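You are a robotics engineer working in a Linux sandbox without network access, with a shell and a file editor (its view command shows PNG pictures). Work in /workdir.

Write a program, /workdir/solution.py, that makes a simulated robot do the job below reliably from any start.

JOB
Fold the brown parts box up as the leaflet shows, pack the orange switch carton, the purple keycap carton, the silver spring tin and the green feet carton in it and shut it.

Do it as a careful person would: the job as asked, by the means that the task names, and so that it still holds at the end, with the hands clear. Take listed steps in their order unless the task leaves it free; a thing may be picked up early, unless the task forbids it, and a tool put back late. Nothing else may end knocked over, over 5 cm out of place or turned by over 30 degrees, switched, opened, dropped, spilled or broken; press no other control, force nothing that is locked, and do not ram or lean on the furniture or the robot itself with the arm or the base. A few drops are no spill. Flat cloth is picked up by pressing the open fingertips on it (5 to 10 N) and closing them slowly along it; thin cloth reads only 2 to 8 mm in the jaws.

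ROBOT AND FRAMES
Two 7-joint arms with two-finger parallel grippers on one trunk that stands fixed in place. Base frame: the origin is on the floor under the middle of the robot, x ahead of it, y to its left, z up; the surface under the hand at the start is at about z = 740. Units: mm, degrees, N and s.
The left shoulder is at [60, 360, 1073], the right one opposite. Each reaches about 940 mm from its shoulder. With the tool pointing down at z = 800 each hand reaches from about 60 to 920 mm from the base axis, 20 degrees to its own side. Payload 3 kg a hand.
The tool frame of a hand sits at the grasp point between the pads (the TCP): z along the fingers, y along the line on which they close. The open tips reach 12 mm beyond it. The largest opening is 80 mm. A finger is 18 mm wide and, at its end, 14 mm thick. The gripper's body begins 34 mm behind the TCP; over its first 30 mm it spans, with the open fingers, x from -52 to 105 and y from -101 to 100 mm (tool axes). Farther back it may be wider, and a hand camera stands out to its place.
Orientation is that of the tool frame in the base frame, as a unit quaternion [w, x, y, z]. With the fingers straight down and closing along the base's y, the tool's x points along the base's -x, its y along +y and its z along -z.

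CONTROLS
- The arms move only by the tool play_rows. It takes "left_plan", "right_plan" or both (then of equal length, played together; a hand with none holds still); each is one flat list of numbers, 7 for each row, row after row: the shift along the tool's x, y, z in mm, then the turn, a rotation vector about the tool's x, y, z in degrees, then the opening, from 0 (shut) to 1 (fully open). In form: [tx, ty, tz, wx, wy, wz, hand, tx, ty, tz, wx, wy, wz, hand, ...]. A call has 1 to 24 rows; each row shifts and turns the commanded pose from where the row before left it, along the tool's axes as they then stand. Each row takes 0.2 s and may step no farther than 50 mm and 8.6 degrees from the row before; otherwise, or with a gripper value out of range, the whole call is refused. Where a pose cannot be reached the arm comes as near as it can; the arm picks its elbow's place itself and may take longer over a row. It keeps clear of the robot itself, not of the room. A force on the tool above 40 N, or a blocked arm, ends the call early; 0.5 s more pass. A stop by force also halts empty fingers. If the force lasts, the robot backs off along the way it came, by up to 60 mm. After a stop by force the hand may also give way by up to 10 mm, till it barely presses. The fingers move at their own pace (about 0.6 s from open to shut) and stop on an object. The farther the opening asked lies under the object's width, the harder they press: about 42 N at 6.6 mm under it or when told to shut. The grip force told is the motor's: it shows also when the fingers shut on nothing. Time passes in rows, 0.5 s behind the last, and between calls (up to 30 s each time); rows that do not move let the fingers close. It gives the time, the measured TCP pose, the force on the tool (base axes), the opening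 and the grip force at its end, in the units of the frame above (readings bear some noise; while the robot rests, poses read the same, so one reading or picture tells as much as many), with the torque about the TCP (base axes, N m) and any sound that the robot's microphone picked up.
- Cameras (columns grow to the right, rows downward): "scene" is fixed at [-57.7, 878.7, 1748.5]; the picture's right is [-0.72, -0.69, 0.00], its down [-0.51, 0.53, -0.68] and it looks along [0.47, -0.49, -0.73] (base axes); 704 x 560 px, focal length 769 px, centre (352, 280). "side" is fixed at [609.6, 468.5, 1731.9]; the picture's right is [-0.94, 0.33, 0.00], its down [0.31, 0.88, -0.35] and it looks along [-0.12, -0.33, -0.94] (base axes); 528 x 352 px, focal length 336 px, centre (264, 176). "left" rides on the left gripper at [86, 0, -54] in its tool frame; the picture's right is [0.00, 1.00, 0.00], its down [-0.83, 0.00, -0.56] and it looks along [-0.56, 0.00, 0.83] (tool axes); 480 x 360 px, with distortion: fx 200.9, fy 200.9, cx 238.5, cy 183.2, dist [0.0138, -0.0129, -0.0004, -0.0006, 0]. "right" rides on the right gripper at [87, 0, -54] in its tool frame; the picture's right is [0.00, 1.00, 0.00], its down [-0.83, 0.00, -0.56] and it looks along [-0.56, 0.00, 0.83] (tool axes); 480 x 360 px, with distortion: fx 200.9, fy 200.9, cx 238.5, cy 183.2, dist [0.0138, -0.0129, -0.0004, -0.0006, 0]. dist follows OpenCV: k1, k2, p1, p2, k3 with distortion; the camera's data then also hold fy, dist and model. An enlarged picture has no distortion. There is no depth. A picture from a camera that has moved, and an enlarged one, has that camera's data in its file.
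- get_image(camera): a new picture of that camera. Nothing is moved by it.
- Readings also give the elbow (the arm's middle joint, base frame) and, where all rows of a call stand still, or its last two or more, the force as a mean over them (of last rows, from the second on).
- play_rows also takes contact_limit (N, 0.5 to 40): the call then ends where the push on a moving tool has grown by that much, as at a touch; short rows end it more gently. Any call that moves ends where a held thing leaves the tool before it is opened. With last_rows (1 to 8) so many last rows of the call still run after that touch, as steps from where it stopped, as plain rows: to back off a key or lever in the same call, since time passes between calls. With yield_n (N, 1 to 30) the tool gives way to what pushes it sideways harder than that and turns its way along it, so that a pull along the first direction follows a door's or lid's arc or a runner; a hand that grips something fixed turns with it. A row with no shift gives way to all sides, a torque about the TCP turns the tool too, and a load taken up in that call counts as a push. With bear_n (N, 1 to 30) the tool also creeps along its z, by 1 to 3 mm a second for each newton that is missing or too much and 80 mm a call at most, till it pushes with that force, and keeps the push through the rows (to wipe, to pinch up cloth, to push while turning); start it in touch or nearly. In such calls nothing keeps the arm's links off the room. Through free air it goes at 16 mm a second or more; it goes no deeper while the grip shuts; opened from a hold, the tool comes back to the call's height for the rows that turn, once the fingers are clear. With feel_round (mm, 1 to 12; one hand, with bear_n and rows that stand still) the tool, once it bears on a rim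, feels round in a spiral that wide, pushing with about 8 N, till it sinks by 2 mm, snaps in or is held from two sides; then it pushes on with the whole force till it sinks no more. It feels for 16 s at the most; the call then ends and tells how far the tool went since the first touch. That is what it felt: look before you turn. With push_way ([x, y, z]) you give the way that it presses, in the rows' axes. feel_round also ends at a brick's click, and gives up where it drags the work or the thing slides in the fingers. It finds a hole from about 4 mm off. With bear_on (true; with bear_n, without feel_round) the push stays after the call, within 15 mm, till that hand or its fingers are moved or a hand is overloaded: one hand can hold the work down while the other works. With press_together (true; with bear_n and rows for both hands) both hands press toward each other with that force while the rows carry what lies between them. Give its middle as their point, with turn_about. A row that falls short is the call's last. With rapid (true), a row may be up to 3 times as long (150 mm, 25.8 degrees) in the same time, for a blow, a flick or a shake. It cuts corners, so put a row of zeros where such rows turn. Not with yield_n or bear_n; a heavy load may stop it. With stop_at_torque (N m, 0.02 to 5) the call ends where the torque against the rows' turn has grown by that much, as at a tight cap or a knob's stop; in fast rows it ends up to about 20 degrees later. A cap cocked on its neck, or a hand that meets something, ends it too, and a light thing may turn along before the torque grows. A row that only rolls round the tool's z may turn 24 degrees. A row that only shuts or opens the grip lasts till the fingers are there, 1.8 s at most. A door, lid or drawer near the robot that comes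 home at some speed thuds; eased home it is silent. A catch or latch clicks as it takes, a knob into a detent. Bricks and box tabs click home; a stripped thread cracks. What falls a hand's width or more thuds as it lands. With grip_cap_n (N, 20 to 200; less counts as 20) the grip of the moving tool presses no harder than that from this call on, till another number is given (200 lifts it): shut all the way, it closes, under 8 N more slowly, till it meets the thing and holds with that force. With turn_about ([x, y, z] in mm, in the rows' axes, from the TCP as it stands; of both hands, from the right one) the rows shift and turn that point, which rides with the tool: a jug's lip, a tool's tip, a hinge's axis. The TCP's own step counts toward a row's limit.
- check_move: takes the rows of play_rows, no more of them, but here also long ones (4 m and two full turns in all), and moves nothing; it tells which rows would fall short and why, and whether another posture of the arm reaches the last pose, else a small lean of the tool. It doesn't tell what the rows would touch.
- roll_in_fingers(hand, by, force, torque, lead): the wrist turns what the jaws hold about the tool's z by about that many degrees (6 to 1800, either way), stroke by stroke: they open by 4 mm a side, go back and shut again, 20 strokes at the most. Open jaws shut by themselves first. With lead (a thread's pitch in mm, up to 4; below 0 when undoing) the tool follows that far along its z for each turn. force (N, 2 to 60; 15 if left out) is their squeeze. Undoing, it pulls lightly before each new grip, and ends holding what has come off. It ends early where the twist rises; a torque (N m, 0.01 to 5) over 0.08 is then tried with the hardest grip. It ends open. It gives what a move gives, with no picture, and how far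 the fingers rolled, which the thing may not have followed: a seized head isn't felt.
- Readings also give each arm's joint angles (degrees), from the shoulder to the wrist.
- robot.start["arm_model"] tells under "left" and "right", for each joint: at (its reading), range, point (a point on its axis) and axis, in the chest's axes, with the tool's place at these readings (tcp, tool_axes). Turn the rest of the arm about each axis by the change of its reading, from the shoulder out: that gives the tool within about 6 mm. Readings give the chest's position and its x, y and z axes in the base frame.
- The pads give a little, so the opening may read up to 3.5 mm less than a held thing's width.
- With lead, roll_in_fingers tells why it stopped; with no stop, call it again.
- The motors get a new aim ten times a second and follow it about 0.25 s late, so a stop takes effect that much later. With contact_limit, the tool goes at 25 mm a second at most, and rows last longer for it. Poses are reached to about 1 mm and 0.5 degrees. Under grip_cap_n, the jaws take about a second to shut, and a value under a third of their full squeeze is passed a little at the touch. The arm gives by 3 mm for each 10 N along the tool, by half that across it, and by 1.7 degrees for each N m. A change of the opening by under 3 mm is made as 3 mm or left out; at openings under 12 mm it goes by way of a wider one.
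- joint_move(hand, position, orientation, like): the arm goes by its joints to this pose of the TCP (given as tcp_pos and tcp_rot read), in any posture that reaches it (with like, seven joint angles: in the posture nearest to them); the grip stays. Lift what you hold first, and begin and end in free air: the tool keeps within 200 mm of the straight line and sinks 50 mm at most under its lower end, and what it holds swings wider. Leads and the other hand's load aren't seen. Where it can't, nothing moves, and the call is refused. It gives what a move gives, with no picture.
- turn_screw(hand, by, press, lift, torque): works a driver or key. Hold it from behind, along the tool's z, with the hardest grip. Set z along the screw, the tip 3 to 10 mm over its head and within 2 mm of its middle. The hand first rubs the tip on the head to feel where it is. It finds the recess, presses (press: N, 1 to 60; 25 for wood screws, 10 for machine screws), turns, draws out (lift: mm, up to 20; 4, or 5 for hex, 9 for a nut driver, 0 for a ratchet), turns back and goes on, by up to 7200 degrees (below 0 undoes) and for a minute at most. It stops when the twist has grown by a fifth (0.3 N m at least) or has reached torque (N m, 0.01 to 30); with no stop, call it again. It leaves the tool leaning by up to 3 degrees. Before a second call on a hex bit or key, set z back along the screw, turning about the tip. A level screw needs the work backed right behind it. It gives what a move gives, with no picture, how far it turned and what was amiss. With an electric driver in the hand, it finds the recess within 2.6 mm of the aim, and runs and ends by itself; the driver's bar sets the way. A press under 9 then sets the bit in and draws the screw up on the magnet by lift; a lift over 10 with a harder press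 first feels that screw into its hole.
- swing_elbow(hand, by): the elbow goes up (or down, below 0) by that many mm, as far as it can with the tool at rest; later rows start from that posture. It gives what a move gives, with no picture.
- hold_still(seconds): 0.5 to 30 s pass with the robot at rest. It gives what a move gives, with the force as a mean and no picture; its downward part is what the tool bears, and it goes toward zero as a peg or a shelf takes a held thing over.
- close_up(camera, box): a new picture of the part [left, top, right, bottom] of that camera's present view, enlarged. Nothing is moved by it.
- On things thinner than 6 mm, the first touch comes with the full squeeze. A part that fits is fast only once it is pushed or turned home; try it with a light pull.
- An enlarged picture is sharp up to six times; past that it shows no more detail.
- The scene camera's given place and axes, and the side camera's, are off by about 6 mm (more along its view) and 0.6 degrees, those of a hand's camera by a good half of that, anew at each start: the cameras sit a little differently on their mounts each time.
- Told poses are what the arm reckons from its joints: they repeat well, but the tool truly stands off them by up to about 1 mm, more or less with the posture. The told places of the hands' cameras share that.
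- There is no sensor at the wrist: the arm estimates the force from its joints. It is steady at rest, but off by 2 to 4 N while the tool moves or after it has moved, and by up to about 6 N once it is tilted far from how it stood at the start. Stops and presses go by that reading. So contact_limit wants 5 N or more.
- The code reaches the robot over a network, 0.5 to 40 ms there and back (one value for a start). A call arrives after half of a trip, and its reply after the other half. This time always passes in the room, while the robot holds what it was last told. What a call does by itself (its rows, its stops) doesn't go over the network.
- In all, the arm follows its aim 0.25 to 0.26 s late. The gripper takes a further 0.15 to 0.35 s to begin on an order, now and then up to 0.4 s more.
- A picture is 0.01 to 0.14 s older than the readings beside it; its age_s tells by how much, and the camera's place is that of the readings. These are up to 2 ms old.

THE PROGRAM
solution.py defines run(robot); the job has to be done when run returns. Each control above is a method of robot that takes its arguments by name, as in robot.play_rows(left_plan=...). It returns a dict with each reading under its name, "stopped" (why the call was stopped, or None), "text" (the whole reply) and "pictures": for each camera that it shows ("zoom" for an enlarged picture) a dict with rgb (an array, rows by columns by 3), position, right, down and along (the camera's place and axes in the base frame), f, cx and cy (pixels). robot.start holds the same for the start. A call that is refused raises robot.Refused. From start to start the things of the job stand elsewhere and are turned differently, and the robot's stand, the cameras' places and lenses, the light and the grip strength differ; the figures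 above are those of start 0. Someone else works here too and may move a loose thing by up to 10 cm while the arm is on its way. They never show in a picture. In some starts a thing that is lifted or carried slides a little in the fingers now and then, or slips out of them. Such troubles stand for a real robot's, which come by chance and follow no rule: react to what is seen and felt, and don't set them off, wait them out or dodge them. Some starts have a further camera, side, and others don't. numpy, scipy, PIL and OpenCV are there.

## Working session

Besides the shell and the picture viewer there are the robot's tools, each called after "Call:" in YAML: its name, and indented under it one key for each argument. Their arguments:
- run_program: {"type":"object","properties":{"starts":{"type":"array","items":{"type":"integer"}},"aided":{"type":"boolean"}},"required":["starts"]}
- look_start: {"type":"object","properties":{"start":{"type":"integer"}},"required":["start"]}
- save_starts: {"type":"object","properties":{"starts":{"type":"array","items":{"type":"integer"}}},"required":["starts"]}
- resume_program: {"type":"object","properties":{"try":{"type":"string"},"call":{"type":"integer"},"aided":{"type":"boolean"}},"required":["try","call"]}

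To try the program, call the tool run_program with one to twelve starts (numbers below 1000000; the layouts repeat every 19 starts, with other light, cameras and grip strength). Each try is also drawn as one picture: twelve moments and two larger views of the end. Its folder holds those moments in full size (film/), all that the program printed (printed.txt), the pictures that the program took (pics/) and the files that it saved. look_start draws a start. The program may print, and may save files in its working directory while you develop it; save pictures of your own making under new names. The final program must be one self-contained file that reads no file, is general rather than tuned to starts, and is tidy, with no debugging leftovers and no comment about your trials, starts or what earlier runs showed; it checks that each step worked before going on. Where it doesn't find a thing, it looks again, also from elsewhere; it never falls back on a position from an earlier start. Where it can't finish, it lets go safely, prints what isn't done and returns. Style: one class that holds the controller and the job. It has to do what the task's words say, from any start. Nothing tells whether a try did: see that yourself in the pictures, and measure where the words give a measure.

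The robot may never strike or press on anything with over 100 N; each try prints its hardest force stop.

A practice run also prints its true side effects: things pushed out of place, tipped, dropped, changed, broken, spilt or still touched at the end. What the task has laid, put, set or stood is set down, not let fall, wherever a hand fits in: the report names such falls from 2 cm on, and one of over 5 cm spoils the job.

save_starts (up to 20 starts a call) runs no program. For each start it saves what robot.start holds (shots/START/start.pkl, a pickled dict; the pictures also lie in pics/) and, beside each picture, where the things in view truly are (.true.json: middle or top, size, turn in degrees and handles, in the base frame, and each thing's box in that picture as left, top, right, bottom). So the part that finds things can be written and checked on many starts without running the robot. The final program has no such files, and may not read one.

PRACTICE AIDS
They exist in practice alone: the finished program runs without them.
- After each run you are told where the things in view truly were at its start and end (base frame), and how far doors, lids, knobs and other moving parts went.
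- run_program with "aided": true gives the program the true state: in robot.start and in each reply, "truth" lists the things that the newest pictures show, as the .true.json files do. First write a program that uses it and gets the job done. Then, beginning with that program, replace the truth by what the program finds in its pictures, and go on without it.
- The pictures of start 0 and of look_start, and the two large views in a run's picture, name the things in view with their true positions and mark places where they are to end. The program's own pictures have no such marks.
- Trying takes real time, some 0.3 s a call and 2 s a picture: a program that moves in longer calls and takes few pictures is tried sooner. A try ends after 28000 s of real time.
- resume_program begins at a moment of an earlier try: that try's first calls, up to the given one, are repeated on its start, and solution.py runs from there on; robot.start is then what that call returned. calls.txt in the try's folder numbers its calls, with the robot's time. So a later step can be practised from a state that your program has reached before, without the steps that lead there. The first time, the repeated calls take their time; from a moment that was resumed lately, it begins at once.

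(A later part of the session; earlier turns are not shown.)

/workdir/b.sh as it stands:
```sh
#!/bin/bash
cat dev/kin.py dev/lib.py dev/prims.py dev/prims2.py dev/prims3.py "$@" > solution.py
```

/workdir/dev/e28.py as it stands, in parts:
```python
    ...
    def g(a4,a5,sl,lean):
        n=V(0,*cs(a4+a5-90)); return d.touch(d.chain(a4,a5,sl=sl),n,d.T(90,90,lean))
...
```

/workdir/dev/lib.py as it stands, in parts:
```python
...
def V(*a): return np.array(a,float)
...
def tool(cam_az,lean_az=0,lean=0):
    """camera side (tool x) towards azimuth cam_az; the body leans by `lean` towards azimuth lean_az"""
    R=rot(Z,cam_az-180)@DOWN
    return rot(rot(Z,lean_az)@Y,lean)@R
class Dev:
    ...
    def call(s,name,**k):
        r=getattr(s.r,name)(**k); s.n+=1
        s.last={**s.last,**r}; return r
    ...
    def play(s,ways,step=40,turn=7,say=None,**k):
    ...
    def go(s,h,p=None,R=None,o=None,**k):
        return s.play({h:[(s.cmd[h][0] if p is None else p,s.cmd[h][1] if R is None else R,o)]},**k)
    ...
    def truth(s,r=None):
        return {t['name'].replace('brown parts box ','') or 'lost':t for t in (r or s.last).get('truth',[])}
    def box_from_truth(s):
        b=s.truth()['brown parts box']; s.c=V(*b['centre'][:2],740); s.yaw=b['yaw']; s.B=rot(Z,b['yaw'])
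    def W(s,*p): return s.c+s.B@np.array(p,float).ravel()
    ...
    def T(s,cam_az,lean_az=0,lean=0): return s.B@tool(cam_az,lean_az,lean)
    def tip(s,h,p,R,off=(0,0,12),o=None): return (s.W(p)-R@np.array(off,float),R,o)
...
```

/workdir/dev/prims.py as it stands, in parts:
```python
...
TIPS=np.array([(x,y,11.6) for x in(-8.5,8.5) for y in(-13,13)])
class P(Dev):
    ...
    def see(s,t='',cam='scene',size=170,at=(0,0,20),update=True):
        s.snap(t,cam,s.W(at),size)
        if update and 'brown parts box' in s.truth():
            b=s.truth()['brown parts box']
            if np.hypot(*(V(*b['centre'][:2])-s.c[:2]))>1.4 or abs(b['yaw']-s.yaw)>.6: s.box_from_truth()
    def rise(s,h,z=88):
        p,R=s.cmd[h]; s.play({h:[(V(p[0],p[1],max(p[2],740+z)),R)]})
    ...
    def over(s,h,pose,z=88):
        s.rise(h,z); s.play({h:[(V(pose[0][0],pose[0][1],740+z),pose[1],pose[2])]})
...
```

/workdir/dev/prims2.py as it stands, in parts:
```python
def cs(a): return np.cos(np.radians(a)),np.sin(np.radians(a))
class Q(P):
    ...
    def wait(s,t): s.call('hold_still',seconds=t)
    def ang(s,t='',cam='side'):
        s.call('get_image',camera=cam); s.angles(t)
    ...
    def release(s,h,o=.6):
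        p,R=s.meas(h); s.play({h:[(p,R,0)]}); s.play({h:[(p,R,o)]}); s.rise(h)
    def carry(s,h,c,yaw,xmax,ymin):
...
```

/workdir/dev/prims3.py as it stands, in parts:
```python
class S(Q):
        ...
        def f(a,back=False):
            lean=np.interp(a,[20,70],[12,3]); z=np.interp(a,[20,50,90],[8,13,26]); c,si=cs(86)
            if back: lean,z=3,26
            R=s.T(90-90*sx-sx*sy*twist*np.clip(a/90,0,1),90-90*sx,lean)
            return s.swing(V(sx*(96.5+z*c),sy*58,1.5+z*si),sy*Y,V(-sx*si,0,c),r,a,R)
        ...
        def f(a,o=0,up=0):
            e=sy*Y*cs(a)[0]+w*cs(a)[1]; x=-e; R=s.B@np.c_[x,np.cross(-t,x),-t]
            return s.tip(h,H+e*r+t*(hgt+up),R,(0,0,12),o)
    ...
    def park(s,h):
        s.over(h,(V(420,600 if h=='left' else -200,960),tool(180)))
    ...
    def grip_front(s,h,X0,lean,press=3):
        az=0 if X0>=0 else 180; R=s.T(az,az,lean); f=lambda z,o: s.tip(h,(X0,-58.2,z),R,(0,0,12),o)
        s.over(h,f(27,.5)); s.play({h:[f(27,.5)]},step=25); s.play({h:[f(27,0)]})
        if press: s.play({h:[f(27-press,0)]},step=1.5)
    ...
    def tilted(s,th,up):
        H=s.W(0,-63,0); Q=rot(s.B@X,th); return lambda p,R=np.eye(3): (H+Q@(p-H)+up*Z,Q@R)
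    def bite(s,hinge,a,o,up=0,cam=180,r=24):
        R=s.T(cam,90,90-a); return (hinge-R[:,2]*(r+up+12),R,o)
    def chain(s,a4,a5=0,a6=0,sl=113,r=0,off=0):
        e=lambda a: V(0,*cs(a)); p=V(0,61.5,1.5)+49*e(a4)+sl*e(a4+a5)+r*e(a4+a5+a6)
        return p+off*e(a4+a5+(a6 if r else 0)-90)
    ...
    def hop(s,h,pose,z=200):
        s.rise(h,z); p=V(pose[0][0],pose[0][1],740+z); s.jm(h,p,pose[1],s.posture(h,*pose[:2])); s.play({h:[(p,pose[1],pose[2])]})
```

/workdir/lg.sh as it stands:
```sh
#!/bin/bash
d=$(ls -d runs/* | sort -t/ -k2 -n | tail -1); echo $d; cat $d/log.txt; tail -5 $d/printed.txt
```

```bash
cd /workdir
cat >> dev/prims3.py <<'E'
    def onlid(s,h,a4,a5,sl,lean,X0=0,dn=0):
        R=s.T(270,90,lean); n=s.B@V(0,*cs(a4+a5-90)); p,R,o=s.tip(h,s.chain(a4,a5,sl=sl,off=1.5-dn)+X0*X,R,(8.75,0,12),.4)
        return p+n*max(0,17.5*R[:,0]@n),R,o
E
cat > dev/e31.py <<'E'
def run(robot):
    d=S(robot); d.box_from_truth(); d.only=('wing','lid','back wall','ear'); d.open={'left':.75,'right':1}
    h='right'; k='left'; R=d.T(270,90,55); f=lambda y,z: d.tip(k,(0,y,z),R,(8.75,0,12),.4)
    d.hop(k,f(250,16)); d.play({k:[f(250,30)]}); d.play({k:[f(240,16.5),f(203,16.5)]},step=8,say='under'); d.ang('under')
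    K=np.array([(6,2,92,55),(30,8,92,55),(50,22,92,55),(65,38,92,55),(78,55,92,50),(84,64,92,45),(86,70,92,40),(88,76,92,38),(90,83,92,35),(91,90,92,35)])
    for i,(a,b) in enumerate(zip(K,K[1:])):
        d.play({k:[d.onlid(k,*(a+(b-a)*t)) for t in np.linspace(0,1,6)[1:]]},step=10 if i<4 else 4,say='' if i>4 else None); d.ang(f'{b}')
        if i==3: d.play({h:[(d.cmd[h][0]+d.B@V(0,-70,30),d.cmd[h][1])]}); d.park(h)
        if i==5: d.see('entry',update=False,size=130,at=(0,0,40))
    d.play({k:[d.onlid(k,91,90,92,35,dn=3)]},step=1,say='press'); d.wait(8); d.see('shut',update=False,size=130,at=(0,0,40))
    d.go(k,d.cmd[k][0]+15*Z,step=2); d.ang('off'); d.park(k); d.wait(5); d.see('end',update=False,size=150,at=(0,0,40))
E
./b.sh dev/e31.py; python3 dry.py 498 150 -25 | grep dry| cut -c1-120
```

```text
   dry #4 ['left'] gap 999 bodyz 12 ik 0
   dry #5 ['left'] gap 999 bodyz -1 ik 0
   dry #7 ['left'] gap 999 bodyz 6 ik 0
```

Call:
resume_program:
  try: "054_start4"
  call: 328
  aided: true

```text
start 4: the program ran to its end; ended at 705 s after 36 calls; force stops 0; side effects: none; picture: runs/055_start4/film.png
truly, at the start (base frame, mm): brown parts box middle [554.0, 134.0, 741.0], turned -78.0 degrees; orange switch carton middle [437.0, -211.0, 754.0], turned 50.0 degrees; brown parts box inside top [556.0, 134.0, 743.0], turned -78.0 degrees; purple keycap carton middle [558.0, -193.0, 753.0], turned 43.0 degrees; silver spring tin middle [490.0, -266.0, 753.0], turned 47.0 degrees; green feet carton middle [505.0, -137.0, 753.0], turned 53.0 degrees; teal t-shirt middle [529.0, -536.0, 786.0], its own corners (two of the hem, then the upper outer ends) [[627.0, -579.0, 742.0], [595.0, -560.0, 741.0], [626.0, -496.0, 770.0], [625.0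, -510.0, 744.0]], the middle of its top edge [470.0, -515.0, 819.0], 12% lying open; brown parts box left back ear middle [614.0, 270.0, 741.0], turned to 0.0 degrees (shut 90.0, open 0.0); brown parts box left lid wing middle [699.0, 276.0, 741.0], turned to 0.0 degrees (shut 90.0, open 0.0); brown parts box back wall middle [639.0, 151.0, 741.0], turned to -0.0 degrees (shut 90.0, open 0.0); brown parts box lid middle [718.0, 167.0, 741.0], turned to -0.0 degrees (shut 90.0, open 0.0); blue order tray middle [496.0, -204.0, 746.0], turned 47.0 degrees; brown parts box left side middle [530.0, 253.0, 741.0], turned to 0.0 degrees (shut 90.0, open 0.0); brown parts box lid flap middle [793.0, 183.0, 741.0], turned to 0.0 degrees (shut 90.0, open 0.0); brown parts box right lid wing middle [743.0, 60.0, 741.0], turned to 0.0 degrees (shut 90.0, open 0.0); brown parts box right back ear middle [663.0, 33.0, 741.0], turned to 0.0 degrees (shut 90.0, open 0.0)
truly, at the end (base frame, mm): brown parts box middle [433.0, 21.0, 741.0], turned -16.0 degrees; orange switch carton middle [437.0, -211.0, 754.0], turned 50.0 degrees; brown parts box inside top [433.0, 23.0, 743.0], turned -16.0 degrees; purple keycap carton middle [557.0, -193.0, 753.0], turned 43.0 degrees; silver spring tin middle [490.0, -266.0, 753.0], turned 47.0 degrees; green feet carton middle [505.0, -138.0, 753.0], turned 53.0 degrees; blue order tray middle [496.0, -204.0, 746.0], turned 47.0 degrees; brown parts box wall top middle [417.0, -35.0, 791.0], turned to 75.2 degrees (shut 90.0, open 0.0); brown parts box front wall middle [416.0, -38.0, 766.0], turned to 89.6 degrees (shut 90.0, open 0.0); brown parts box inner wall middle [418.0, -32.0, 768.0], turned to 103.6 degrees (shut 90.0, open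 0.0); brown parts box right side middle [526.0, -5.0, 766.0], turned to 88.5 degrees (shut 90.0, open 0.0); yellow duster middle [643.0, 707.0, 767.0], its own corners [[660.0, 665.0, 745.0], [758.0, 703.0, 745.0], [683.0, 642.0, 745.0], [529.0, 713.0, 741.0]], 25% lying open; brown parts box left side middle [339.0, 47.0, 766.0], turned to 88.5 degrees (shut 90.0, open 0.0); brown parts box right back ear middle [516.0, 61.0, 767.0], turned to 85.8 degrees (shut 90.0, open 0.0); blue cloth basket middle [680.0, 710.0, 757.0], turned -90.0 degrees; brown parts box left back ear middle [382.0, 98.0, 767.0], turned to 85.8 degrees (shut 90.0, open 0.0)
truly, parts that move: brown parts box left back ear turns from 90 (shut) to 0 (open) degrees: 0 at the start, 0 to 121.6 on the way, 85.8 at the end; brown parts box left lid wing turns from 90 (shut) to 0 (open) degrees: 0 at the start, 0 to 89.7 on the way, 89.6 at the end; brown parts box back wall turns from 90 (shut) to 0 (open) degrees: -0 at the start, -1.1 to 91.7 on the way, 60.4 at the end; brown parts box lid turns from 90 (shut) to 0 (open) degrees: -0 at the start, -64.5 to 17.2 on the way, -16.1 at the end; brown parts box left side turns from 90 (shut) to 0 (open) degrees: 0 at the start, 0 to 88.7 on the way, 88.5 at the end; brown parts box lid flap turns from 90 (shut) to 0 (open) degrees: 0 at the start, -0.9 to 172 on the way, 105.6 at the end; brown parts box right lid wing turns from 90 (shut) to 0 (open) degrees: 0 at the start, 0 to 90.5 on the way, 90.2 at the end; brown parts box right back ear turns from 90 (shut) to 0 (open) degrees: 0 at the start, 0 to 121.6 on the way, 85.8 at the end
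```

```bash
cd /workdir; ./lg.sh | cut -c1-150
```

```text
runs/055_start4
#5 under l p [590.2 347.  756.6] err [ 0.1 -0.4  0.4] 0.5 loc [  0.3 217.5  16.6] Fl [-1.5  1.1 -0.1] w 32.4 q [-37  52  28 103  22  67  38]
#6 under ANG [497.0, 150.0, 741.0] -25.0 0 bw=8 llw=90 lid=4 lf=102 rlw=90
#8 [30  8 92 55] ANG [499.0, 154.0, 751.0] -25.0 9 bw=17 llw=90 lid=7 lf=102 rlw=90
#10 [50 22 92 55] ANG [503.0, 161.0, 771.0] -25.0 29 bw=17 lbe=86 llw=90 lid=7 lf=102 rbe=86 rlw=90
#12 [65 38 92 55] ANG [503.0, 158.0, 780.0] -25.0 39 bw=48 lbe=86 llw=90 lid=-24 lf=104 rbe=86 rlw=90
#13 OFF l p [515.8 181.8 867. ] err [7.  8.7 7.6] 0.9 loc [  2.7  36.3 127. ] Fl [-5.  19.7 22.5] w 32.4 q [-34  27  42 130  38  53  43]
#14 [78 55 92 50] ANG [502.0, 154.0, 782.0] -25.0 42 bw=92 lbe=122 llw=90 lid=-64 lf=113 rbe=122 rlw=90
#18 [84 64 92 45] ANG [452.0, 38.0, 762.0] -24.0 20 bw=50 lbe=86 llw=90 lid=-26 lf=102 rbe=86 rlw=90
#19  l p [498.1 147.4 837.2] err [ 1.  -0.7  0.1] 0.2 loc [ 1.2 -2.3 97.2] Fl [-2.1 -1.6 -0.8] w 32.4 q [-26  26  41 134  36  40  48]
#20 [86 70 92 40] ANG [448.0, 30.0, 762.0] -23.0 19 bw=50 lbe=86 llw=90 lid=-25 lf=102 rbe=86 rlw=90
#22 entry ANG [448.0, 30.0, 761.0] -23.0 19 bw=50 lbe=86 llw=90 lid=-25 lf=102 rbe=86 rlw=90
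#23  l p [495.  141.8 827.2] err [ 0.7 -0.3 -0.4] 0.4 loc [ 0.7 -8.7 87.2] Fl [-2.6 -1.3  0.7] w 32.4 q [-24  27  41 135  35  37  49]
#24 [88 76 92 38] ANG [447.0, 30.0, 758.0] -23.0 16 bw=54 lbe=86 llw=90 lid=-22 lf=102 rbe=86 rlw=90
#25  l p [492.5 136.8 816.2] err [0.7 0.  0. ] 0.3 loc [  0.6 -14.3  76.2] Fl [-3.4 -0.  -0.4] w 32.4 q [-21  27  39 135  34  33  52]
#26 [90 83 92 35] ANG [446.0, 29.0, 751.0] -22.0 9 bw=62 lbe=87 llw=90 lid=-18 lf=104 rbe=87 rlw=90
#27  l p [491.8 133.7 805.4] err [ 1.2 -0.4 -0.1] 0.3 loc [  1.3 -17.4  65.4] Fl [-0.4 -0.2 -0.7] w 32.4 q [-21  30  40 135  32  31  52]
#28 [91 90 92 35] ANG [445.0, 29.0, 746.0] -22.0 4 bw=66 lbe=88 llw=90 lid=-16 lf=106 rbe=88 rlw=90
#29 press l p [491.9 133.5 802. ] err [ 1.3 -0.7 -0.5] 0.5 loc [  1.4 -17.5  62. ] Fl [-0.7 -2.   0.7] w 32.4 q [-21  30  40 135  32  31  52]
#31 shut ANG [445.0, 29.0, 744.0] -22.0 3 bw=67 lbe=88 llw=90 lid=-16 lf=106 rbe=88 rlw=90
#33 off ANG [445.0, 29.0, 752.0] -22.0 10 bw=60 lbe=87 llw=90 lid=-16 lf=106 rbe=87 rlw=90
#36 end ANG [433.0, 21.0, 741.0] -16.0 0 lbe=86 rbe=86
```

```bash
cd /workdir
python3 - <<'E'
s=open('dev/e31.py').read()
s=s.replace("    d.hop(k,f(250,16));","""    Rr=d.T(270,270,32); g=lambda y,z: d.tip(h,(40,y,z),Rr,(8.75,0,12),.3)
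    d.play({h:[(d.cmd[h][0]+d.B@V(0,-15,30),Rr,.3),g(-57.5,62),g(-57.5,54)]},step=20); d.play({h:[g(-57.5,45)]},step=1.5,say='press')
    R=d.T(270,90,50); f=lambda y,z: d.tip(k,(0,y,z),R,(8.75,0,12),.4)
    d.hop(k,f(250,16));""").replace("92,55","92,50")
s=s.replace("d.play({h:[(d.cmd[h][0]+d.B@V(0,-70,30),d.cmd[h][1])]}); d.park(h)","d.play({h:[g(-57.5,57),g(-90,70),g(-160,90)]},step=10); d.ang('left')")
s=s.replace("(78,55,92,50)","(78,55,92,48),(82,60,92,46)").replace("(84,64,92,45)","(84,66,92,43)").replace("if i==3","if i==4").replace("if i==5","if i==6").replace("    d.go(k,d.cmd[k][0]+15*Z","    d.go(k,d.cmd[k][0]+15*Z")
open('dev/e31.py','w').write(s)
E
./b.sh dev/e31.py; python3 dry.py 498 150 -25 | grep dry| cut -c1-120
```

```text
   dry #8 ['left'] gap 999 bodyz 6 ik 0
   dry #10 ['left'] gap 999 bodyz 13 ik 0
```

Call:
resume_program:
  try: "054_start4"
  call: 328
  aided: true

```text
start 4: the program ran to its end; ended at 708 s after 40 calls; force stops 0; side effects: none; picture: runs/056_start4/film.png
truly, at the start (base frame, mm): brown parts box middle [554.0, 134.0, 741.0], turned -78.0 degrees; orange switch carton middle [437.0, -211.0, 754.0], turned 50.0 degrees; brown parts box inside top [556.0, 134.0, 743.0], turned -78.0 degrees; purple keycap carton middle [558.0, -193.0, 753.0], turned 43.0 degrees; silver spring tin middle [490.0, -266.0, 753.0], turned 47.0 degrees; green feet carton middle [505.0, -137.0, 753.0], turned 53.0 degrees; teal t-shirt middle [529.0, -536.0, 786.0], its own corners (two of the hem, then the upper outer ends) [[627.0, -579.0, 742.0], [595.0, -560.0, 741.0], [626.0, -496.0, 770.0], [625.0, -510.0, 744.0]], the middle of its top edge [470.0, -515.0, 819.0], 12% lying open; brown parts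 box left back ear middle [614.0, 270.0, 741.0], turned to 0.0 degrees (shut 90.0, open 0.0); brown parts box left lid wing middle [699.0, 276.0, 741.0], turned to 0.0 degrees (shut 90.0, open 0.0); brown parts box back wall middle [639.0, 151.0, 741.0], turned to -0.0 degrees (shut 90.0, open 0.0); brown parts box lid middle [718.0, 167.0, 741.0], turned to -0.0 degrees (shut 90.0, open 0.0); blue order tray middle [496.0, -204.0, 746.0], turned 47.0 degrees; brown parts box left side middle [530.0, 253.0, 741.0], turned to 0.0 degrees (shut 90.0, open 0.0); brown parts box lid flap middle [793.0, 183.0, 741.0], turned to 0.0 degrees (shut 90.0, open 0.0); brown parts box right lid wing middle [743.0, 60.0, 741.0], turned to 0.0 degrees (shut 90.0, open 0.0); brown parts box right back ear middle [663.0, 33.0, 741.0], turned to 0.0 degrees (shut 90.0, open 0.0)
truly, at the end (base frame, mm): brown parts box middle [481.0, 133.0, 741.0], turned -23.0 degrees; orange switch carton middle [437.0, -211.0, 754.0], turned 50.0 degrees; purple keycap carton middle [558.0, -193.0, 753.0], turned 43.0 degrees; silver spring tin middle [490.0, -266.0, 753.0], turned 47.0 degrees; green feet carton middle [505.0, -137.0, 753.0], turned 53.0 degrees; brown parts box wall top middle [458.0, 79.0, 791.0], turned to 76.0 degrees (shut 90.0, open 0.0); brown parts box front wall middle [457.0, 76.0, 766.0], turned to 89.6 degrees (shut 90.0, open 0.0); brown parts box inner wall middle [460.0, 83.0, 768.0], turned to 102.9 degrees (shut 90.0, open 0.0); brown parts box left front ear middle [396.0, 106.0, 766.0], turned to 89.6 degrees (shut 90.0, open 0.0); brown parts box right side middle [570.0, 95.0, 766.0], turned to 89.6 degrees (shut 90.0, open 0.0); brown parts box lid flap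 middle [497.0, 169.0, 878.0], turned to 101.5 degrees (shut 90.0, open 0.0); brown parts box right lid wing middle [588.0, 148.0, 831.0], turned to 90.2 degrees (shut 90.0, open 0.0); brown parts box left side middle [392.0, 171.0, 766.0], turned to 89.6 degrees (shut 90.0, open 0.0); brown parts box right back ear middle [568.0, 160.0, 766.0], turned to 86.9 degrees (shut 90.0, open 0.0); brown parts box lid middle [511.0, 201.0, 834.0], turned to 56.0 degrees (shut 90.0, open 0.0); blue order tray middle [496.0, -204.0, 746.0], turned 47.0 degrees
truly, parts that move: brown parts box left back ear turns from 90 (shut) to 0 (open) degrees: 0 at the start, 0 to 90 on the way, 89.4 at the end; brown parts box left lid wing turns from 90 (shut) to 0 (open) degrees: 0 at the start, 0 to 89.7 on the way, 89.6 at the end; brown parts box back wall turns from 90 (shut) to 0 (open) degrees: -0 at the start, -0 to 90.5 on the way, 87.5 at the end; brown parts box lid turns from 90 (shut) to 0 (open) degrees: -0 at the start, -0 to 93.4 on the way, 56 at the end; brown parts box left side turns from 90 (shut) to 0 (open) degrees: 0 at the start, 0 to 89.6 on the way, 89.6 at the end; brown parts box lid flap turns from 90 (shut) to 0 (open) degrees: 0 at the start, 0 to 101.9 on the way, 101.5 at the end; brown parts box right lid wing turns from 90 (shut) to 0 (open) degrees: 0 at the start, 0 to 90.3 on the way, 90.2 at the end; brown parts box right back ear turns from 90 (shut) to 0 (open) degrees: 0 at the start, 0 to 90.1 on the way, 86.9 at the end
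```

```bash
cd /workdir; ./lg.sh | cut -c1-130
```

```text
runs/056_start4
#2 press r p [510.7  82.9 808.3] err [0.3 1.  8.5] 0.5 loc [ 39.9 -55.4  68.3] Fl [-6.1  0.  15.9] w 23.8 q [  52   36   -2  113  
#7 under l p [590.3 347.9 757.5] err [ 0.2  0.5 -0. ] 0.1 loc [  0.  218.4  17.5] Fl [-1.6 -0.2 -0.5] w 32.4 q [-22  46  12 105  3
#8 under ANG [498.0, 150.0, 741.0] -25.0 0 bw=8 llw=90 lid=4 lf=102 rbe=86 rlw=90
#10 [30  8 92 50] ANG [498.0, 151.0, 742.0] -25.0 0 bw=29 llw=90 lid=10 lf=102 rbe=86 rlw=90
#12 [50 22 92 50] ANG [498.0, 151.0, 742.0] -25.0 0 bw=55 llw=90 lid=14 lf=102 rbe=86 rlw=90
#14 [65 38 92 50] ANG [498.0, 151.0, 742.0] -25.0 1 bw=81 llw=90 lid=14 lf=102 rbe=89 rlw=90
#16 [78 55 92 48] ANG [498.0, 151.0, 743.0] -25.0 1 bw=90 llw=90 lid=37 lf=102 rbe=90 rlw=90
#18 [82 60 92 46] ANG [498.0, 151.0, 743.0] -25.0 1 bw=90 llw=90 lid=48 lf=102 rbe=90 rlw=90
#20 left ANG [496.0, 145.0, 741.0] -25.0 0 bw=90 lbe=90 llw=90 lid=45 lf=102 rbe=90 rlw=90
#21  l p [500.7 154.8 844.2] err [0.9 0.9 0.5] 0.4 loc [  0.4   5.5 104.2] Fl [-0.2 -0.2  3.1] w 32.4 q [-10  22  23 132  47  49  
#22 [84 66 92 43] ANG [495.0, 142.0, 741.0] -25.0 0 bw=90 lbe=90 llw=90 lid=53 lf=102 rbe=90 rlw=90
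#23  l p [497.6 148.7 837.3] err [0.5 0.6 0.2] 0.2 loc [ 0.2 -1.3 97.3] Fl [-3.4 -0.7  2. ] w 32.4 q [ -8  22  24 133  46  45  42]
#24 [86 70 92 40] ANG [493.0, 140.0, 741.0] -25.0 0 bw=90 lbe=90 llw=90 lid=60 lf=102 rbe=90 rlw=90
#26 entry ANG [494.0, 140.0, 741.0] -25.0 0 bw=90 lbe=90 lfe=90 llw=90 lid=60 lf=102 rbe=90 rlw=90
#27  l p [495.5 143.1 827.9] err [1.2 1.  0.3] 0.3 loc [ 0.7 -7.3 87.9] Fl [-1.   1.3  1. ] w 32.4 q [ -8  23  25 133  45  42  43]
#28 [88 76 92 38] ANG [493.0, 138.0, 741.0] -25.0 0 bw=90 lbe=90 lfe=90 llw=90 lid=69 lf=102 rbe=90 rlw=90
#29  l p [492.8 138.1 816.6] err [1.  1.3 0.4] 0.3 loc [  0.3 -13.   76.6] Fl [-0.7 -0.2  1.1] w 32.4 q [ -6  24  25 134  44  38  
#30 [90 83 92 35] ANG [492.0, 137.0, 741.0] -25.0 0 bw=90 lbe=90 lfe=90 llw=90 lid=80 lf=102 rbe=90 rlw=90
#31  l p [491.2 134.9 806.1] err [0.6 0.8 0.6] 0.4 loc [  0.2 -16.6  66.1] Fl [-2.3 -0.4  3.3] w 32.4 q [ -5  25  25 134  44  36  
#32 [91 90 92 35] ANG [491.0, 135.0, 741.0] -25.0 0 bw=90 lfe=90 llw=90 lid=90 lf=102 rbe=90 rlw=90
#33 press l p [491.3 135.  803.3] err [0.7 0.8 0.8] 0.2 loc [  0.3 -16.4  63.3] Fl [-1.4  0.1  2.7] w 32.4 q [ -5  26  25 134  44 
#35 shut ANG [491.0, 135.0, 741.0] -25.0 0 bw=90 lbe=90 lfe=90 lid=93 lf=102 rbe=90 rlw=90
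#37 off ANG [489.0, 131.0, 741.0] -25.0 0 bw=88 lbe=89 llw=90 lid=83 lf=102 rbe=89 rlw=90
#40 end ANG [481.0, 133.0, 741.0] -23.0 0 lfe=90 lid=56 lf=102 rbe=87 rlw=90
```

```bash
cd /workdir
cat >> dev/prims3.py <<'E'
    def pack(s,h,name,across,width,XY,cam):
        t=s.truth()[name]; az=t['yaw']+(0 if across else 90); az=(az-190)%180+190
        c=V(*t['centre'][:2],744+8+12); R=tool(az); o=min(1,(width+18)/80)
        s.over(h,(c,R,o),z=110); s.play({h:[(c,R,o)]},step=25); s.play({h:[(c,R,0)]},say=name); w=s.last[h+'_gripper_width']
        q=s.W(*XY,3+8+12); R=s.T(cam); s.over(h,(q,R,0),z=95); s.play({h:[(q+6*Z,R,0)]},step=20); s.play({h:[(q-1*Z,R,0)]},step=2,say='down')
        s.play({h:[(q-1*Z,R,(width+6)/80)]}); s.rise(h,100)
E
cat > dev/e32.py <<'E'
def run(robot):
    d=S(robot); d.box_from_truth(); d.only=('wing','lid','back wall'); d.open={'left':.6,'right':0}
    d.park('left'); h='right'; k='left'; d.hop(h,d.tip(h,(0,-58,27),d.T(0),o=.5)); d.grip_front(h,0,0,0); d.carry(h,(500,150),-25,9999,-999); d.see('moved',update=False)
    g=d.cmd[h]; G=lambda t: d.tilted(50*t,75*min(1,1.3*t))
    d.play({h:[(*G(t)(*g),0) for t in np.linspace(0,1,12)[1:]]},step=20,say='tilted')
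    def b(t,ab,fl,o=0,up=0,L=162,dz=0): return d.bite(G(t)(d.W(-45,61.5,1.5))[0]+d.B@V(0,*cs(ab))*L+dz*Z,fl,o,up)
    d.over(k,b(1,47.5,47,1,70),z=330); d.play({k:[b(1,47.5,47,1,70),b(1,47.5,47,1)]},step=20); d.play({k:[b(1,47.5,47)]},say='bite')
    ts=np.linspace(1,0,14)[1:]
    d.play({h:[(*G(t)(*g),0) for t in ts],k:[b(t,62-14.5*t,90-43*t,L=161) for t in ts]},step=48,turn=8.3,say='down'); d.wait(4); d.ang('down')
    d.play({k:[b(0,a,np.interp(a,[8,25],[115,90]),L=161) for a in np.linspace(58,8,14)]},say='turned'); d.wait(5); d.ang('turned')
    d.play({k:[b(0,a,np.interp(a,[8,16],[115,80]),L=161) for a in np.linspace(9,16,6)]}); d.play({k:[b(0,16,80,.5)]}); d.play({k:[b(0,16,80,.5,50)]}); d.ang('rest'); d.park(k)
    d.release(h); d.hop(h,(V(420,-300,940),tool(180),1)); d.see('moved',size=400,at=(0,-150,0)); d.call('get_image',camera='side'); T=d.last['truth']; d.truth=lambda r=None: {t['name'].replace('brown parts box ',''):t for t in T}
    d.pack(h,'orange switch carton',True,38,(0,25),180); d.pack(h,'purple keycap carton',False,62,(0,-21),270)
    d.pack(h,'silver spring tin',True,42,(63.5,-2),0); d.pack(h,'green feet carton',False,44,(-63,0),180); del d.truth
    d.over(h,(V(420,-200,940),tool(245),.3)); d.see('packed',size=200)
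E
./b.sh dev/e32.py
```

```text
(no output)
```

Call:
resume_program:
  try: "044_start4"
  call: 287
  aided: true

```text
start 4: the program ran to its end; ended at 703 s after 69 calls; force stops 0; side effects: none; picture: runs/057_start4/film.png
truly, at the start (base frame, mm): brown parts box middle [554.0, 134.0, 741.0], turned -78.0 degrees; orange switch carton middle [437.0, -211.0, 754.0], turned 50.0 degrees; brown parts box inside top [556.0, 134.0, 743.0], turned -78.0 degrees; purple keycap carton middle [558.0, -193.0, 753.0], turned 43.0 degrees; silver spring tin middle [490.0, -266.0, 753.0], turned 47.0 degrees; green feet carton middle [505.0, -137.0, 753.0], turned 53.0 degrees; teal t-shirt middle [529.0, -536.0, 786.0], its own corners (two of the hem, then the upper outer ends) [[627.0, -579.0, 742.0], [595.0, -560.0, 741.0], [626.0, -496.0, 770.0], [625.0, -510.0, 744.0]], the middle of its top edge [470.0, -515.0, 819.0], 12% lying open; brown parts box left back ear middle [614.0, 270.0, 741.0], turned to 0.0 degrees (shut 90.0, open 0.0); brown parts box left lid wing middle [699.0, 276.0, 741.0], turned to 0.0 degrees (shut 90.0, open 0.0); brown parts box back wall middle [639.0, 151.0, 741.0], turned to -0.0 degrees (shut 90.0, open 0.0); brown parts box lid middle [718.0, 167.0, 741.0], turned to -0.0 degrees (shut 90.0, open 0.0); blue order tray middle [496.0, -204.0, 746.0], turned 47.0 degrees; brown parts box left side middle [530.0, 253.0, 741.0], turned to 0.0 degrees (shut 90.0, open 0.0); brown parts box lid flap middle [793.0, 183.0, 741.0], turned to 0.0 degrees (shut 90.0, open 0.0); brown parts box right lid wing middle [743.0, 60.0, 741.0], turned to 0.0 degrees (shut 90.0, open 0.0); brown parts box right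 back ear middle [663.0, 33.0, 741.0], turned to 0.0 degrees (shut 90.0, open 0.0)
truly, at the end (base frame, mm): brown parts box middle [499.0, 151.0, 741.0], turned -25.0 degrees; orange switch carton middle [509.0, 172.0, 753.0], turned -25.0 degrees; brown parts box inside top [499.0, 153.0, 743.0], turned -25.0 degrees; purple keycap carton middle [488.0, 131.0, 752.0], turned -25.0 degrees; silver spring tin middle [554.0, 122.0, 752.0], turned 155.0 degrees; green feet carton middle [440.0, 178.0, 752.0], turned -115.0 degrees; blue order tray middle [496.0, -204.0, 746.0], turned 47.0 degrees; yellow duster middle [643.0, 707.0, 767.0], its own corners [[660.0, 665.0, 745.0], [758.0, 703.0, 745.0], [683.0, 642.0, 745.0], [529.0, 713.0, 741.0]], 25% lying open; brown parts box left lid wing middle [483.0, 336.0, 786.0], turned to 89.7 degrees (shut 90.0, open 0.0); brown parts box wall top middle [474.0, 98.0, 791.0], turned to 75.1 degrees (shut 90.0, open 0.0); brown parts box lid flap middle [592.0, 352.0, 806.0], turned to 59.9 degrees (shut 90.0, open 0.0); brown parts box right front ear middle [535.0, 70.0, 767.0], turned to 89.6 degrees (shut 90.0, open 0.0); brown parts box front wall middle [473.0, 95.0, 766.0], turned to 89.6 degrees (shut 90.0, open 0.0); brown parts box inner wall middle [476.0, 101.0, 768.0], turned to 103.8 degrees (shut 90.0, open 0.0); blue cloth basket middle [680.0, 710.0, 757.0], turned -90.0 degrees; brown parts box left front ear middle [412.0, 127.0, 767.0], turned to 89.6 degrees (shut 90.0, open 0.0)
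truly, parts that move: brown parts box left back ear turns from 90 (shut) to 0 (open) degrees: 0 at the start, 0 to 85.6 on the way, 85.6 at the end; brown parts box left lid wing turns from 90 (shut) to 0 (open) degrees: 0 at the start, 0 to 89.7 on the way, 89.7 at the end; brown parts box back wall turns from 90 (shut) to 0 (open) degrees: -0 at the start, -1.1 to 11.2 on the way, 11.1 at the end; brown parts box lid turns from 90 (shut) to 0 (open) degrees: -0 at the start, -0.5 to 20.3 on the way, 7 at the end; brown parts box left side turns from 90 (shut) to 0 (open) degrees: 0 at the start, 0 to 88.7 on the way, 88.7 at the end; brown parts box lid flap turns from 90 (shut) to 0 (open) degrees: 0 at the start, -0.5 to 104.6 on the way, 59.9 at the end; brown parts box right lid wing turns from 90 (shut) to 0 (open) degrees: 0 at the start, 0 to 90.5 on the way, 90.3 at the end; brown parts box right back ear turns from 90 (shut) to 0 (open) degrees: 0 at the start, 0 to 85.6 on the way, 85.6 at the end
```

```bash
cd /workdir; ./lg.sh | cut -c1-130; ls runs/057_start4/pics | tail -2
```

```text
runs/057_start4
#12 moved ANG [498.0, 150.0, 742.0] -25.0 0 bw=0
#13 tilted r p [462.1  68.3 846.3] err [ 0.  -0.3  2.6] 0.2 loc [  0.2 -90.1 106.3] Fl [-4.6  3.3 -0.2] w 9.4 q [ -34   76   68  1
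#16 bite l p [ 522.7  304.1 1057.3] err [ 0.1 -0.8  0.2] 0.2 loc [-44.6 149.3 317.3] Fl [-1.8 -1.9  1.4] w 2.7 q [ 18   0 -25 123 
#17 down r p [475.4  97.1 781.4] err [-0.  -0.2  2.4] 0.5 loc [  0.1 -58.3  41.4] Fl [-2.8  0.6  2.4] w 9.4 q [ -8  66  62 106 -72
#17 down l p [517.9 292.5 920.1] err [ 0.7 -0.8  0.4] 0.4 loc [-44.  136.7 180.1] Fl [-2.1 -1.2 -0.7] w 2.7 q [ 23   0 -14 144   0
#19 down ANG [498.0, 152.0, 743.0] -24.0 1 llw=90 lid=20 lf=21
#20 turned l p [546.9 355.4 797.3] err [ 0.7 -0.1  0.8] 0.3 loc [-44.3 206.   57.3] Fl [-1.9  0.7  1.3] w 2.7 q [ 52  30 -45 143 -
#22 turned ANG [497.0, 150.0, 741.0] -24.0 0 llw=90 lid=6 lf=105
#26 rest ANG [498.0, 151.0, 741.0] -25.0 0 llw=90 lid=7 lf=60
#34 moved ANG [498.0, 150.0, 741.0] -25.0 0 llw=90 lid=7 lf=60
#38 orange switch carton r p [ 435.9 -211.2  763.4] err [-1.1 -0.2 -0.6] 0.1 loc [  96.4 -353.6   23.4] Fl [-1.7  1.2 -0.5] w 37.4
#41 down r p [507.4 172.  762.5] err [-1.2 -0.7  0.5] 0.2 loc [-0.8 23.9 22.5] Fl [-2.5 -0.8  3.5] w 37.4 q [53 51 -3 89  4 40 72]
#46 purple keycap carton r p [ 557.3 -193.5  763.2] err [-0.7 -0.5 -0.8] 0.2 loc [ 198.9 -286.3   23.2] Fl [-2.   0.8 -1.4] w 60.1
#49 down r p [488.3 130.7 762.2] err [-0.8 -0.3  0.2] 0.2 loc [ -0.6 -21.6  22.2] Fl [-2.2 -1.   4.3] w 60.1 q [ 40  45   9 101 -1
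#54 silver spring tin r p [ 489.8 -266.3  763.4] err [-0.2 -0.3 -0.6] 0.2 loc [ 168.5 -380.8   23.4] Fl [-2.4  2.6 -0.5] w 40.2 q 
#57 down r p [554.2 121.4 762.2] err [-0.5  0.   0.2] 0.0 loc [63.  -2.2 22.2] Fl [-2.4 -0.1  3.4] w 40.2 q [ 26  53  21  90 -25  
#62 green feet carton r p [ 504.8 -136.7  762.7] err [-0.2  0.3 -1.3] 0.2 loc [ 127.3 -257.    22.7] Fl [-1.9  0.8 -1.2] w 42.1 q 
#65 down r p [441.6 177.1 765.7] err [0.7 0.5 3.7] 0.5 loc [-62.6   0.7  25.7] Fl [-1.8 -2.4  8.7] w 42.5 q [ 57  45  -3 100   4  
#69 packed ANG [499.0, 151.0, 741.0] -25.0 0 llw=90 lf=60
416_zoom.json
416_zoom.png
```

```bash
cd /workdir
cat > dev/e33.py <<'E'
def run(robot):
    d=S(robot); d.box_from_truth(); d.only=('wing','lid','back wall'); d.open={'left':.5,'right':.3}
    h='right'; k='left'; Rr=d.T(270,270,32); XR=35; XL=-25
    g=lambda y,z: d.tip(h,(XR,y,z),Rr,(8.75,0,12),.3)
    d.hop(h,g(-57.5,62)); d.play({h:[g(-57.5,62),g(-57.5,54)]},step=20); d.play({h:[g(-57.5,45)]},step=1.5,say='press')
    R=d.T(270,90,45); f=lambda y,z: d.tip(k,(XL,y,z),R,(8.75,0,12),.4)
    d.hop(k,f(280,24)); d.play({k:[f(280,24)]}); d.play({k:[f(203,24)]},step=10,say='under'); d.ang('under')
    K=np.array([(10,5,92,45),(30,10,92,50),(55,14,92,55),(80,16,92,55),(88,24,92,55),(89,45,92,55)])
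    for i,(a,b) in enumerate(zip(K,K[1:])):
        d.play({k:[d.onlid(k,*(a+(b-a)*t),XL) for t in np.linspace(0,1,6)[1:]]},step=12); d.ang(f'{b}')
    d.play({h:[g(-57.5,57),g(-100,62),g(-125,90)]},step=10); d.ang('left')
    d.play({k:[d.onlid(k,89,a,92,55,XL) for a in (50,55,60)]},step=6); d.ang('60')
    p=lambda a5,a6,r=25: d.tip(h,d.chain(89,a5,a6,r=r,off=1.5)+XR*X,Rr,(-8.75,0,12),.3)
    d.play({h:[p(60,35),p(60,50)]},step=15); d.play({h:[p(60,a) for a in range(55,106,5)]},step=4,say='pushed'); d.ang('pushed'); d.see('pushed',update=False,size=130,at=(0,0,40))
    ts=np.linspace(0,1,9)[1:]
    d.play({h:[p(60+12*t,105-9*t) for t in ts],k:[d.onlid(k,89,60+12*t,92,55,XL) for t in ts]},step=6,say='in'); d.ang('in')
    d.play({k:[d.onlid(k,89,a,92,l,XL) for a,l in((74,52),(76,48))]},step=4); d.ang('76')
    d.play({h:[(d.cmd[h][0]+d.B@V(0,-15,3),Rr),(d.cmd[h][0]+d.B@V(0,-90,10),Rr)]},step=10); d.ang('off')
    d.play({k:[d.onlid(k,89,a,92,l,XL) for a,l in((80,42),(84,38),(88,35),(91,35))]},step=4,say='shut'); d.ang('shut')
    d.play({k:[d.onlid(k,89,91,92,35,XL,dn=3)]},step=1,say='press'); d.wait(8); d.ang('pressed')
    d.go(k,d.cmd[k][0]+15*Z,step=2); d.ang('off'); d.park(k); d.park(h); d.wait(10); d.see('end',update=False,size=150,at=(0,0,40)); d.ang('end')
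E
./b.sh dev/e33.py; python3 dry.py 499 151 -25 | grep dry| cut -c1-120
```

```text
(no output)
```

Call:
resume_program:
  try: "057_start4"
  call: 356
  aided: true

```text
start 4: the program ran to its end; ended at 773 s after 48 calls; force stops 0; side effects: none; picture: runs/058_start4/film.png
truly, at the start (base frame, mm): brown parts box middle [554.0, 134.0, 741.0], turned -78.0 degrees; orange switch carton middle [437.0, -211.0, 754.0], turned 50.0 degrees; brown parts box inside top [556.0, 134.0, 743.0], turned -78.0 degrees; purple keycap carton middle [558.0, -193.0, 753.0], turned 43.0 degrees; silver spring tin middle [490.0, -266.0, 753.0], turned 47.0 degrees; green feet carton middle [505.0, -137.0, 753.0], turned 53.0 degrees; teal t-shirt middle [529.0, -536.0, 786.0], its own corners (two of the hem, then the upper outer ends) [[627.0, -579.0, 742.0], [595.0, -560.0, 741.0], [626.0, -496.0, 770.0], [625.0, -510.0, 744.0]], the middle of its top edge [470.0, -515.0, 819.0], 12% lying open; brown parts box left back ear middle [614.0, 270.0, 741.0], turned to 0.0 degrees (shut 90.0, open 0.0); brown parts box left lid wing middle [699.0, 276.0, 741.0], turned to 0.0 degrees (shut 90.0, open 0.0); brown parts box back wall middle [639.0, 151.0, 741.0], turned to -0.0 degrees (shut 90.0, open 0.0); brown parts box lid middle [718.0, 167.0, 741.0], turned to -0.0 degrees (shut 90.0, open 0.0); blue order tray middle [496.0, -204.0, 746.0], turned 47.0 degrees; brown parts box left side middle [530.0, 253.0, 741.0], turned to 0.0 degrees (shut 90.0, open 0.0); brown parts box lid flap middle [793.0, 183.0, 741.0], turned to 0.0 degrees (shut 90.0, open 0.0); brown parts box right lid wing middle [743.0, 60.0, 741.0], turned to 0.0 degrees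 (shut 90.0, open 0.0); brown parts box right back ear middle [663.0, 33.0, 741.0], turned to 0.0 degrees (shut 90.0, open 0.0)
truly, at the end (base frame, mm): brown parts box middle [493.0, 148.0, 741.0], turned -25.0 degrees; orange switch carton middle [504.0, 171.0, 753.0], turned -25.0 degrees; brown parts box inside top [494.0, 150.0, 743.0], turned -25.0 degrees; purple keycap carton middle [482.0, 128.0, 752.0], turned -25.0 degrees; silver spring tin middle [548.0, 119.0, 752.0], turned 155.0 degrees; green feet carton middle [434.0, 174.0, 752.0], turned -114.0 degrees; blue order tray middle [496.0, -204.0, 746.0], turned 47.0 degrees; yellow duster middle [643.0, 707.0, 767.0], its own corners [[660.0, 665.0, 745.0], [758.0, 703.0, 745.0], [683.0, 642.0, 745.0], [529.0, 713.0, 741.0]], 25% lying open; brown parts box wall top middle [469.0, 95.0, 791.0], turned to 76.2 degrees (shut 90.0, open 0.0); brown parts box front wall middle [468.0, 92.0, 766.0], turned to 89.6 degrees (shut 90.0, open 0.0); blue cloth basket middle [680.0, 710.0, 757.0], turned -90.0 degrees; brown parts box inner wall middle [471.0, 98.0, 768.0], turned to 102.7 degrees (shut 90.0, open 0.0); brown parts box left front ear middle [408.0, 123.0, 767.0], turned to 89.6 degrees (shut 90.0, open 0.0); brown parts box left lid wing middle [435.0, 242.0, 834.0], turned to 89.6 degrees (shut 90.0, open 0.0); teal t-shirt middle [529.0, -536.0, 786.0], its own corners (two of the hem, then the upper outer ends) [[627.0, -579.0, 742.0], [595.0, -560.0, 741.0], [626.0, -496.0, 770.0], [625.0, -510.0, 744.0]], the middle of its top edge [470.0, -515.0, 819.0], 12% lying open; brown parts box right side middle [582.0, 108.0, 766.0], turned to 89.0 degrees (shut 90.0, open 0.0)
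truly, parts that move: brown parts box left back ear turns from 90 (shut) to 0 (open) degrees: 0 at the start, 0 to 90.1 on the way, 89.6 at the end; brown parts box left lid wing turns from 90 (shut) to 0 (open) degrees: 0 at the start, 0 to 89.7 on the way, 89.6 at the end; brown parts box back wall turns from 90 (shut) to 0 (open) degrees: -0 at the start, -1.1 to 90.5 on the way, 90 at the end; brown parts box lid turns from 90 (shut) to 0 (open) degrees: -0 at the start, -0.5 to 86.8 on the way, 80.8 at the end; brown parts box left side turns from 90 (shut) to 0 (open) degrees: 0 at the start, 0 to 89 on the way, 89 at the end; brown parts box lid flap turns from 90 (shut) to 0 (open) degrees: 0 at the start, -0.5 to 104.6 on the way, 33 at the end; brown parts box right lid wing turns from 90 (shut) to 0 (open) degrees: 0 at the start, 0 to 90.5 on the way, 90.2 at the end; brown parts box right back ear turns from 90 (shut) to 0 (open) degrees: 0 at the start, 0 to 86.4 on the way, 86.4 at the end
```

```bash
cd /workdir; ./lg.sh | cut -c1-130; ls runs/058_start4/pics | grep zoom.png | tail -3
```

```text
runs/058_start4
#5 press r p [507.9  85.2 808.4] err [1.  1.1 8.6] 0.7 loc [ 35.5 -55.   68.4] Fl [-5.5  1.2 16.8] w 24.6 q [  49   36    1  113  
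#10 under l p [568.5 357.8 766.7] err [ 0.2 -0.   0.4] 0.1 loc [-24.8 217.7  26.7] Fl [-1.7 -1.5 -2.5] w 31.6 q [ -4  40  -7 111  
#11 under ANG [499.0, 150.0, 741.0] -25.0 0 llw=90 lid=7 lf=60 rlw=90
#13 [30 10 92 50] ANG [499.0, 150.0, 742.0] -25.0 0 llw=90 lid=12 lf=60 rlw=90
#15 [55 14 92 55] ANG [499.0, 150.0, 742.0] -25.0 0 bw=53 llw=90 lid=17 lf=60
#17 [80 16 92 55] ANG [499.0, 150.0, 741.0] -25.0 0 bw=80 llw=90 lid=17 lf=60 rlw=90
#19 [88 24 92 55] ANG [499.0, 150.0, 742.0] -25.0 0 bw=90 llw=90 lid=20 lf=60 rlw=90
#21 [89 45 92 55] ANG [499.0, 150.0, 741.0] -25.0 0 bw=90 llw=90 lid=40 lf=21 rlw=90
#23 left ANG [499.0, 149.0, 741.0] -25.0 0 bw=90 llw=90 lid=41 lf=38 rlw=90
#25 60 ANG [498.0, 146.0, 741.0] -25.0 0 bw=90 llw=90 lid=56 lf=38
#26 OFF r p [500.4  64.7 845.4] err [ 0.3 -4.9 -2.1] 0.2 loc [ 37.3 -76.7 105.4] Fl [-1.7 -8.5 -5.4] w 24.2 q [ 48  28   1 120  86
#27 pushed r p [507.2  79.8 826.2] err [ 0.4 -4.1 -4.4] 0.4 loc [ 37.1 -60.2  86.2] Fl [-0.4 -4.5 -7.4] w 24.2 q [  48   32    2  
#27 OFF r p [507.2  79.8 826.2] err [ 0.4 -4.1 -4.4] 0.4 loc [ 37.1 -60.2  86.2] Fl [-0.4 -4.5 -7.4] w 24.2 q [  48   32    2  116
#28 pushed ANG [499.0, 147.0, 741.0] -24.0 0 bw=90 llw=90 lid=51 lf=100 rlw=90
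#30 pushed ANG [499.0, 147.0, 741.0] -24.0 0 bw=90 llw=90 lid=51 lf=100 rlw=90
#31 in r p [504.   72.7 804.3] err [ 0.9 -3.3 -4.5] 0.4 loc [ 37.2 -67.9  64.3] Fl [-0.8 -3.8 -8.7] w 23.8 q [  47   35    3  115 
#31 in l p [477.3 159.8 837.9] err [3.5 4.6 6.6] 0.6 loc [-23.8  -0.3  97.9] Fl [-5.6  7.5 19. ] w 31.6 q [  5  23   4 132  60  63
#31 OFF r p [504.   72.7 804.3] err [ 0.9 -3.3 -4.5] 0.4 loc [ 37.2 -67.9  64.3] Fl [-0.8 -3.8 -8.7] w 23.8 q [  47   35    3  115
#31 OFF l p [477.3 159.8 837.9] err [3.5 4.6 6.6] 0.6 loc [-23.8  -0.3  97.9] Fl [-5.6  7.5 19. ] w 31.6 q [  5  23   4 132  60  6
#32 in ANG [499.0, 147.0, 741.0] -24.0 0 bw=90 llw=90 lid=63 lf=96 rlw=90
#33 OFF l p [476.8 158.5 837.1] err [ 4.2  6.  10.6] 0.5 loc [-23.7  -1.7  97.1] Fl [-9.4  9.8 31.4] w 31.6 q [  8  20   4 134  58
#34 76 ANG [499.0, 147.0, 741.0] -24.0 0 bw=90 llw=90 lid=65 lf=93 rlw=90
#36 off ANG [497.0, 146.0, 741.0] -24.0 0 bw=90 llw=90 lid=73 lf=41
#37 shut l p [470.4 147.4 811.1] err [0.6 1.  4.3] 0.3 loc [-24.8 -14.4  71.1] Fl [-4.9 -0.2 11.1] w 31.6 q [ 15  20   5 137  55  
#38 shut ANG [497.0, 146.0, 741.0] -24.0 0 bw=90 llw=90 lid=86 lf=24
#39 press l p [470.3 147.1 810.4] err [0.5 0.7 6.6] 0.3 loc [-24.8 -14.8  70.4] Fl [-6.1 -0.4 16.9] w 31.6 q [ 15  20   5 137  55 
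#41 pressed ANG [497.0, 145.0, 741.0] -24.0 0 bw=90 llw=90 lid=87 lf=16
#43 off ANG [497.0, 145.0, 741.0] -24.0 0 bw=90 llw=90 lid=81 lf=32
#47 end ANG [493.0, 148.0, 741.0] -25.0 0 llw=90
#48 end ANG [493.0, 148.0, 741.0] -25.0 0 llw=90
417_zoom.png
448_zoom.png
465_zoom.png
```

```bash
cd /workdir
cat > dev/e33.py <<'E'
def run(robot):
    d=S(robot); d.box_from_truth(); d.only=('wing','lid','back wall'); d.open={'left':.5,'right':.3}
    h='right'; k='left'; Rr=d.T(270,270,45); XR=45; XL=-15
    g=lambda y,z: d.tip(h,(97,y,z),Rr,(8.75,0,12),1)
    d.hop(h,g(-58,62)); d.play({h:[g(-58,62),g(-58,54)]},step=20); d.play({h:[g(-58,45)]},step=1.5,say='press')
    R=d.T(270,90,45); f=lambda y,z: d.tip(k,(XL,y,z),R,(8.75,0,12),.4)
    d.hop(k,f(280,24)); d.play({k:[f(280,24)]}); d.play({k:[f(203,24)]},step=10,say='under'); d.ang('under')
    K=np.array([(10,5,92,45),(30,10,92,50),(55,14,92,55),(78,16,80,55),(88,24,62,55),(89,40,55,55),(89,52,55,55)])
    for i,(a,b) in enumerate(zip(K,K[1:])):
        d.play({k:[d.onlid(k,*(a+(b-a)*t),XL,dn=2) for t in np.linspace(0,1,6)[1:]]},step=12); d.ang(f'{b}')
    d.play({h:[g(-58,56),g(-105,58),g(-120,95)]},step=10); d.ang('left')
    L=lambda a,l=55,dn=3: d.onlid(k,89.5,a,55,l,XL,dn)
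    d.play({k:[L(a) for a in (56,60)]},step=6,say=''); d.ang('60')
    p=lambda a5,a6,r=22: d.tip(h,d.chain(89.5,a5,a6,r=r,off=1.5)+XR*X,Rr,(-8.75,0,12),1)
    e=p(60,55); d.play({h:[(e[0]+d.B@V(0,-30,25),Rr),(e[0]+d.B@V(0,-8,14),Rr)]},step=15); d.play({h:[p(60,a) for a in range(55,111,5)]},step=4,say='pushed'); d.ang('pushed'); d.see('pushed',update=False,size=130,at=(0,0,40))
    ts=np.linspace(0,1,9)[1:]
    d.play({h:[p(60+11*t,110-10*t) for t in ts],k:[L(60+11*t) for t in ts]},step=6,say='in'); d.ang('in')
    d.play({k:[L(73,52),L(76,48)]},step=4,say=''); d.ang('76')
    d.play({h:[(d.cmd[h][0]+d.B@V(0,-15,5),Rr),(d.cmd[h][0]+d.B@V(0,-90,20),Rr)]},step=10); d.ang('off')
    d.play({k:[L(80,42),L(84,38),L(88,35),L(91,35)]},step=4,say='shut'); d.ang('shut')
    d.play({k:[L(91,35,7)]},step=1,say='press'); d.wait(8); d.ang('pressed')
    d.go(k,d.cmd[k][0]+20*Z,step=2); d.ang('off'); d.rise(k,200); d.park(k); d.park(h); d.wait(10); d.see('end',update=False,size=150,at=(0,0,40)); d.ang('end')
E
./b.sh dev/e33.py; python3 dry.py 499 151 -25 | grep dry| cut -c1-120
```

```text
(no output)
```

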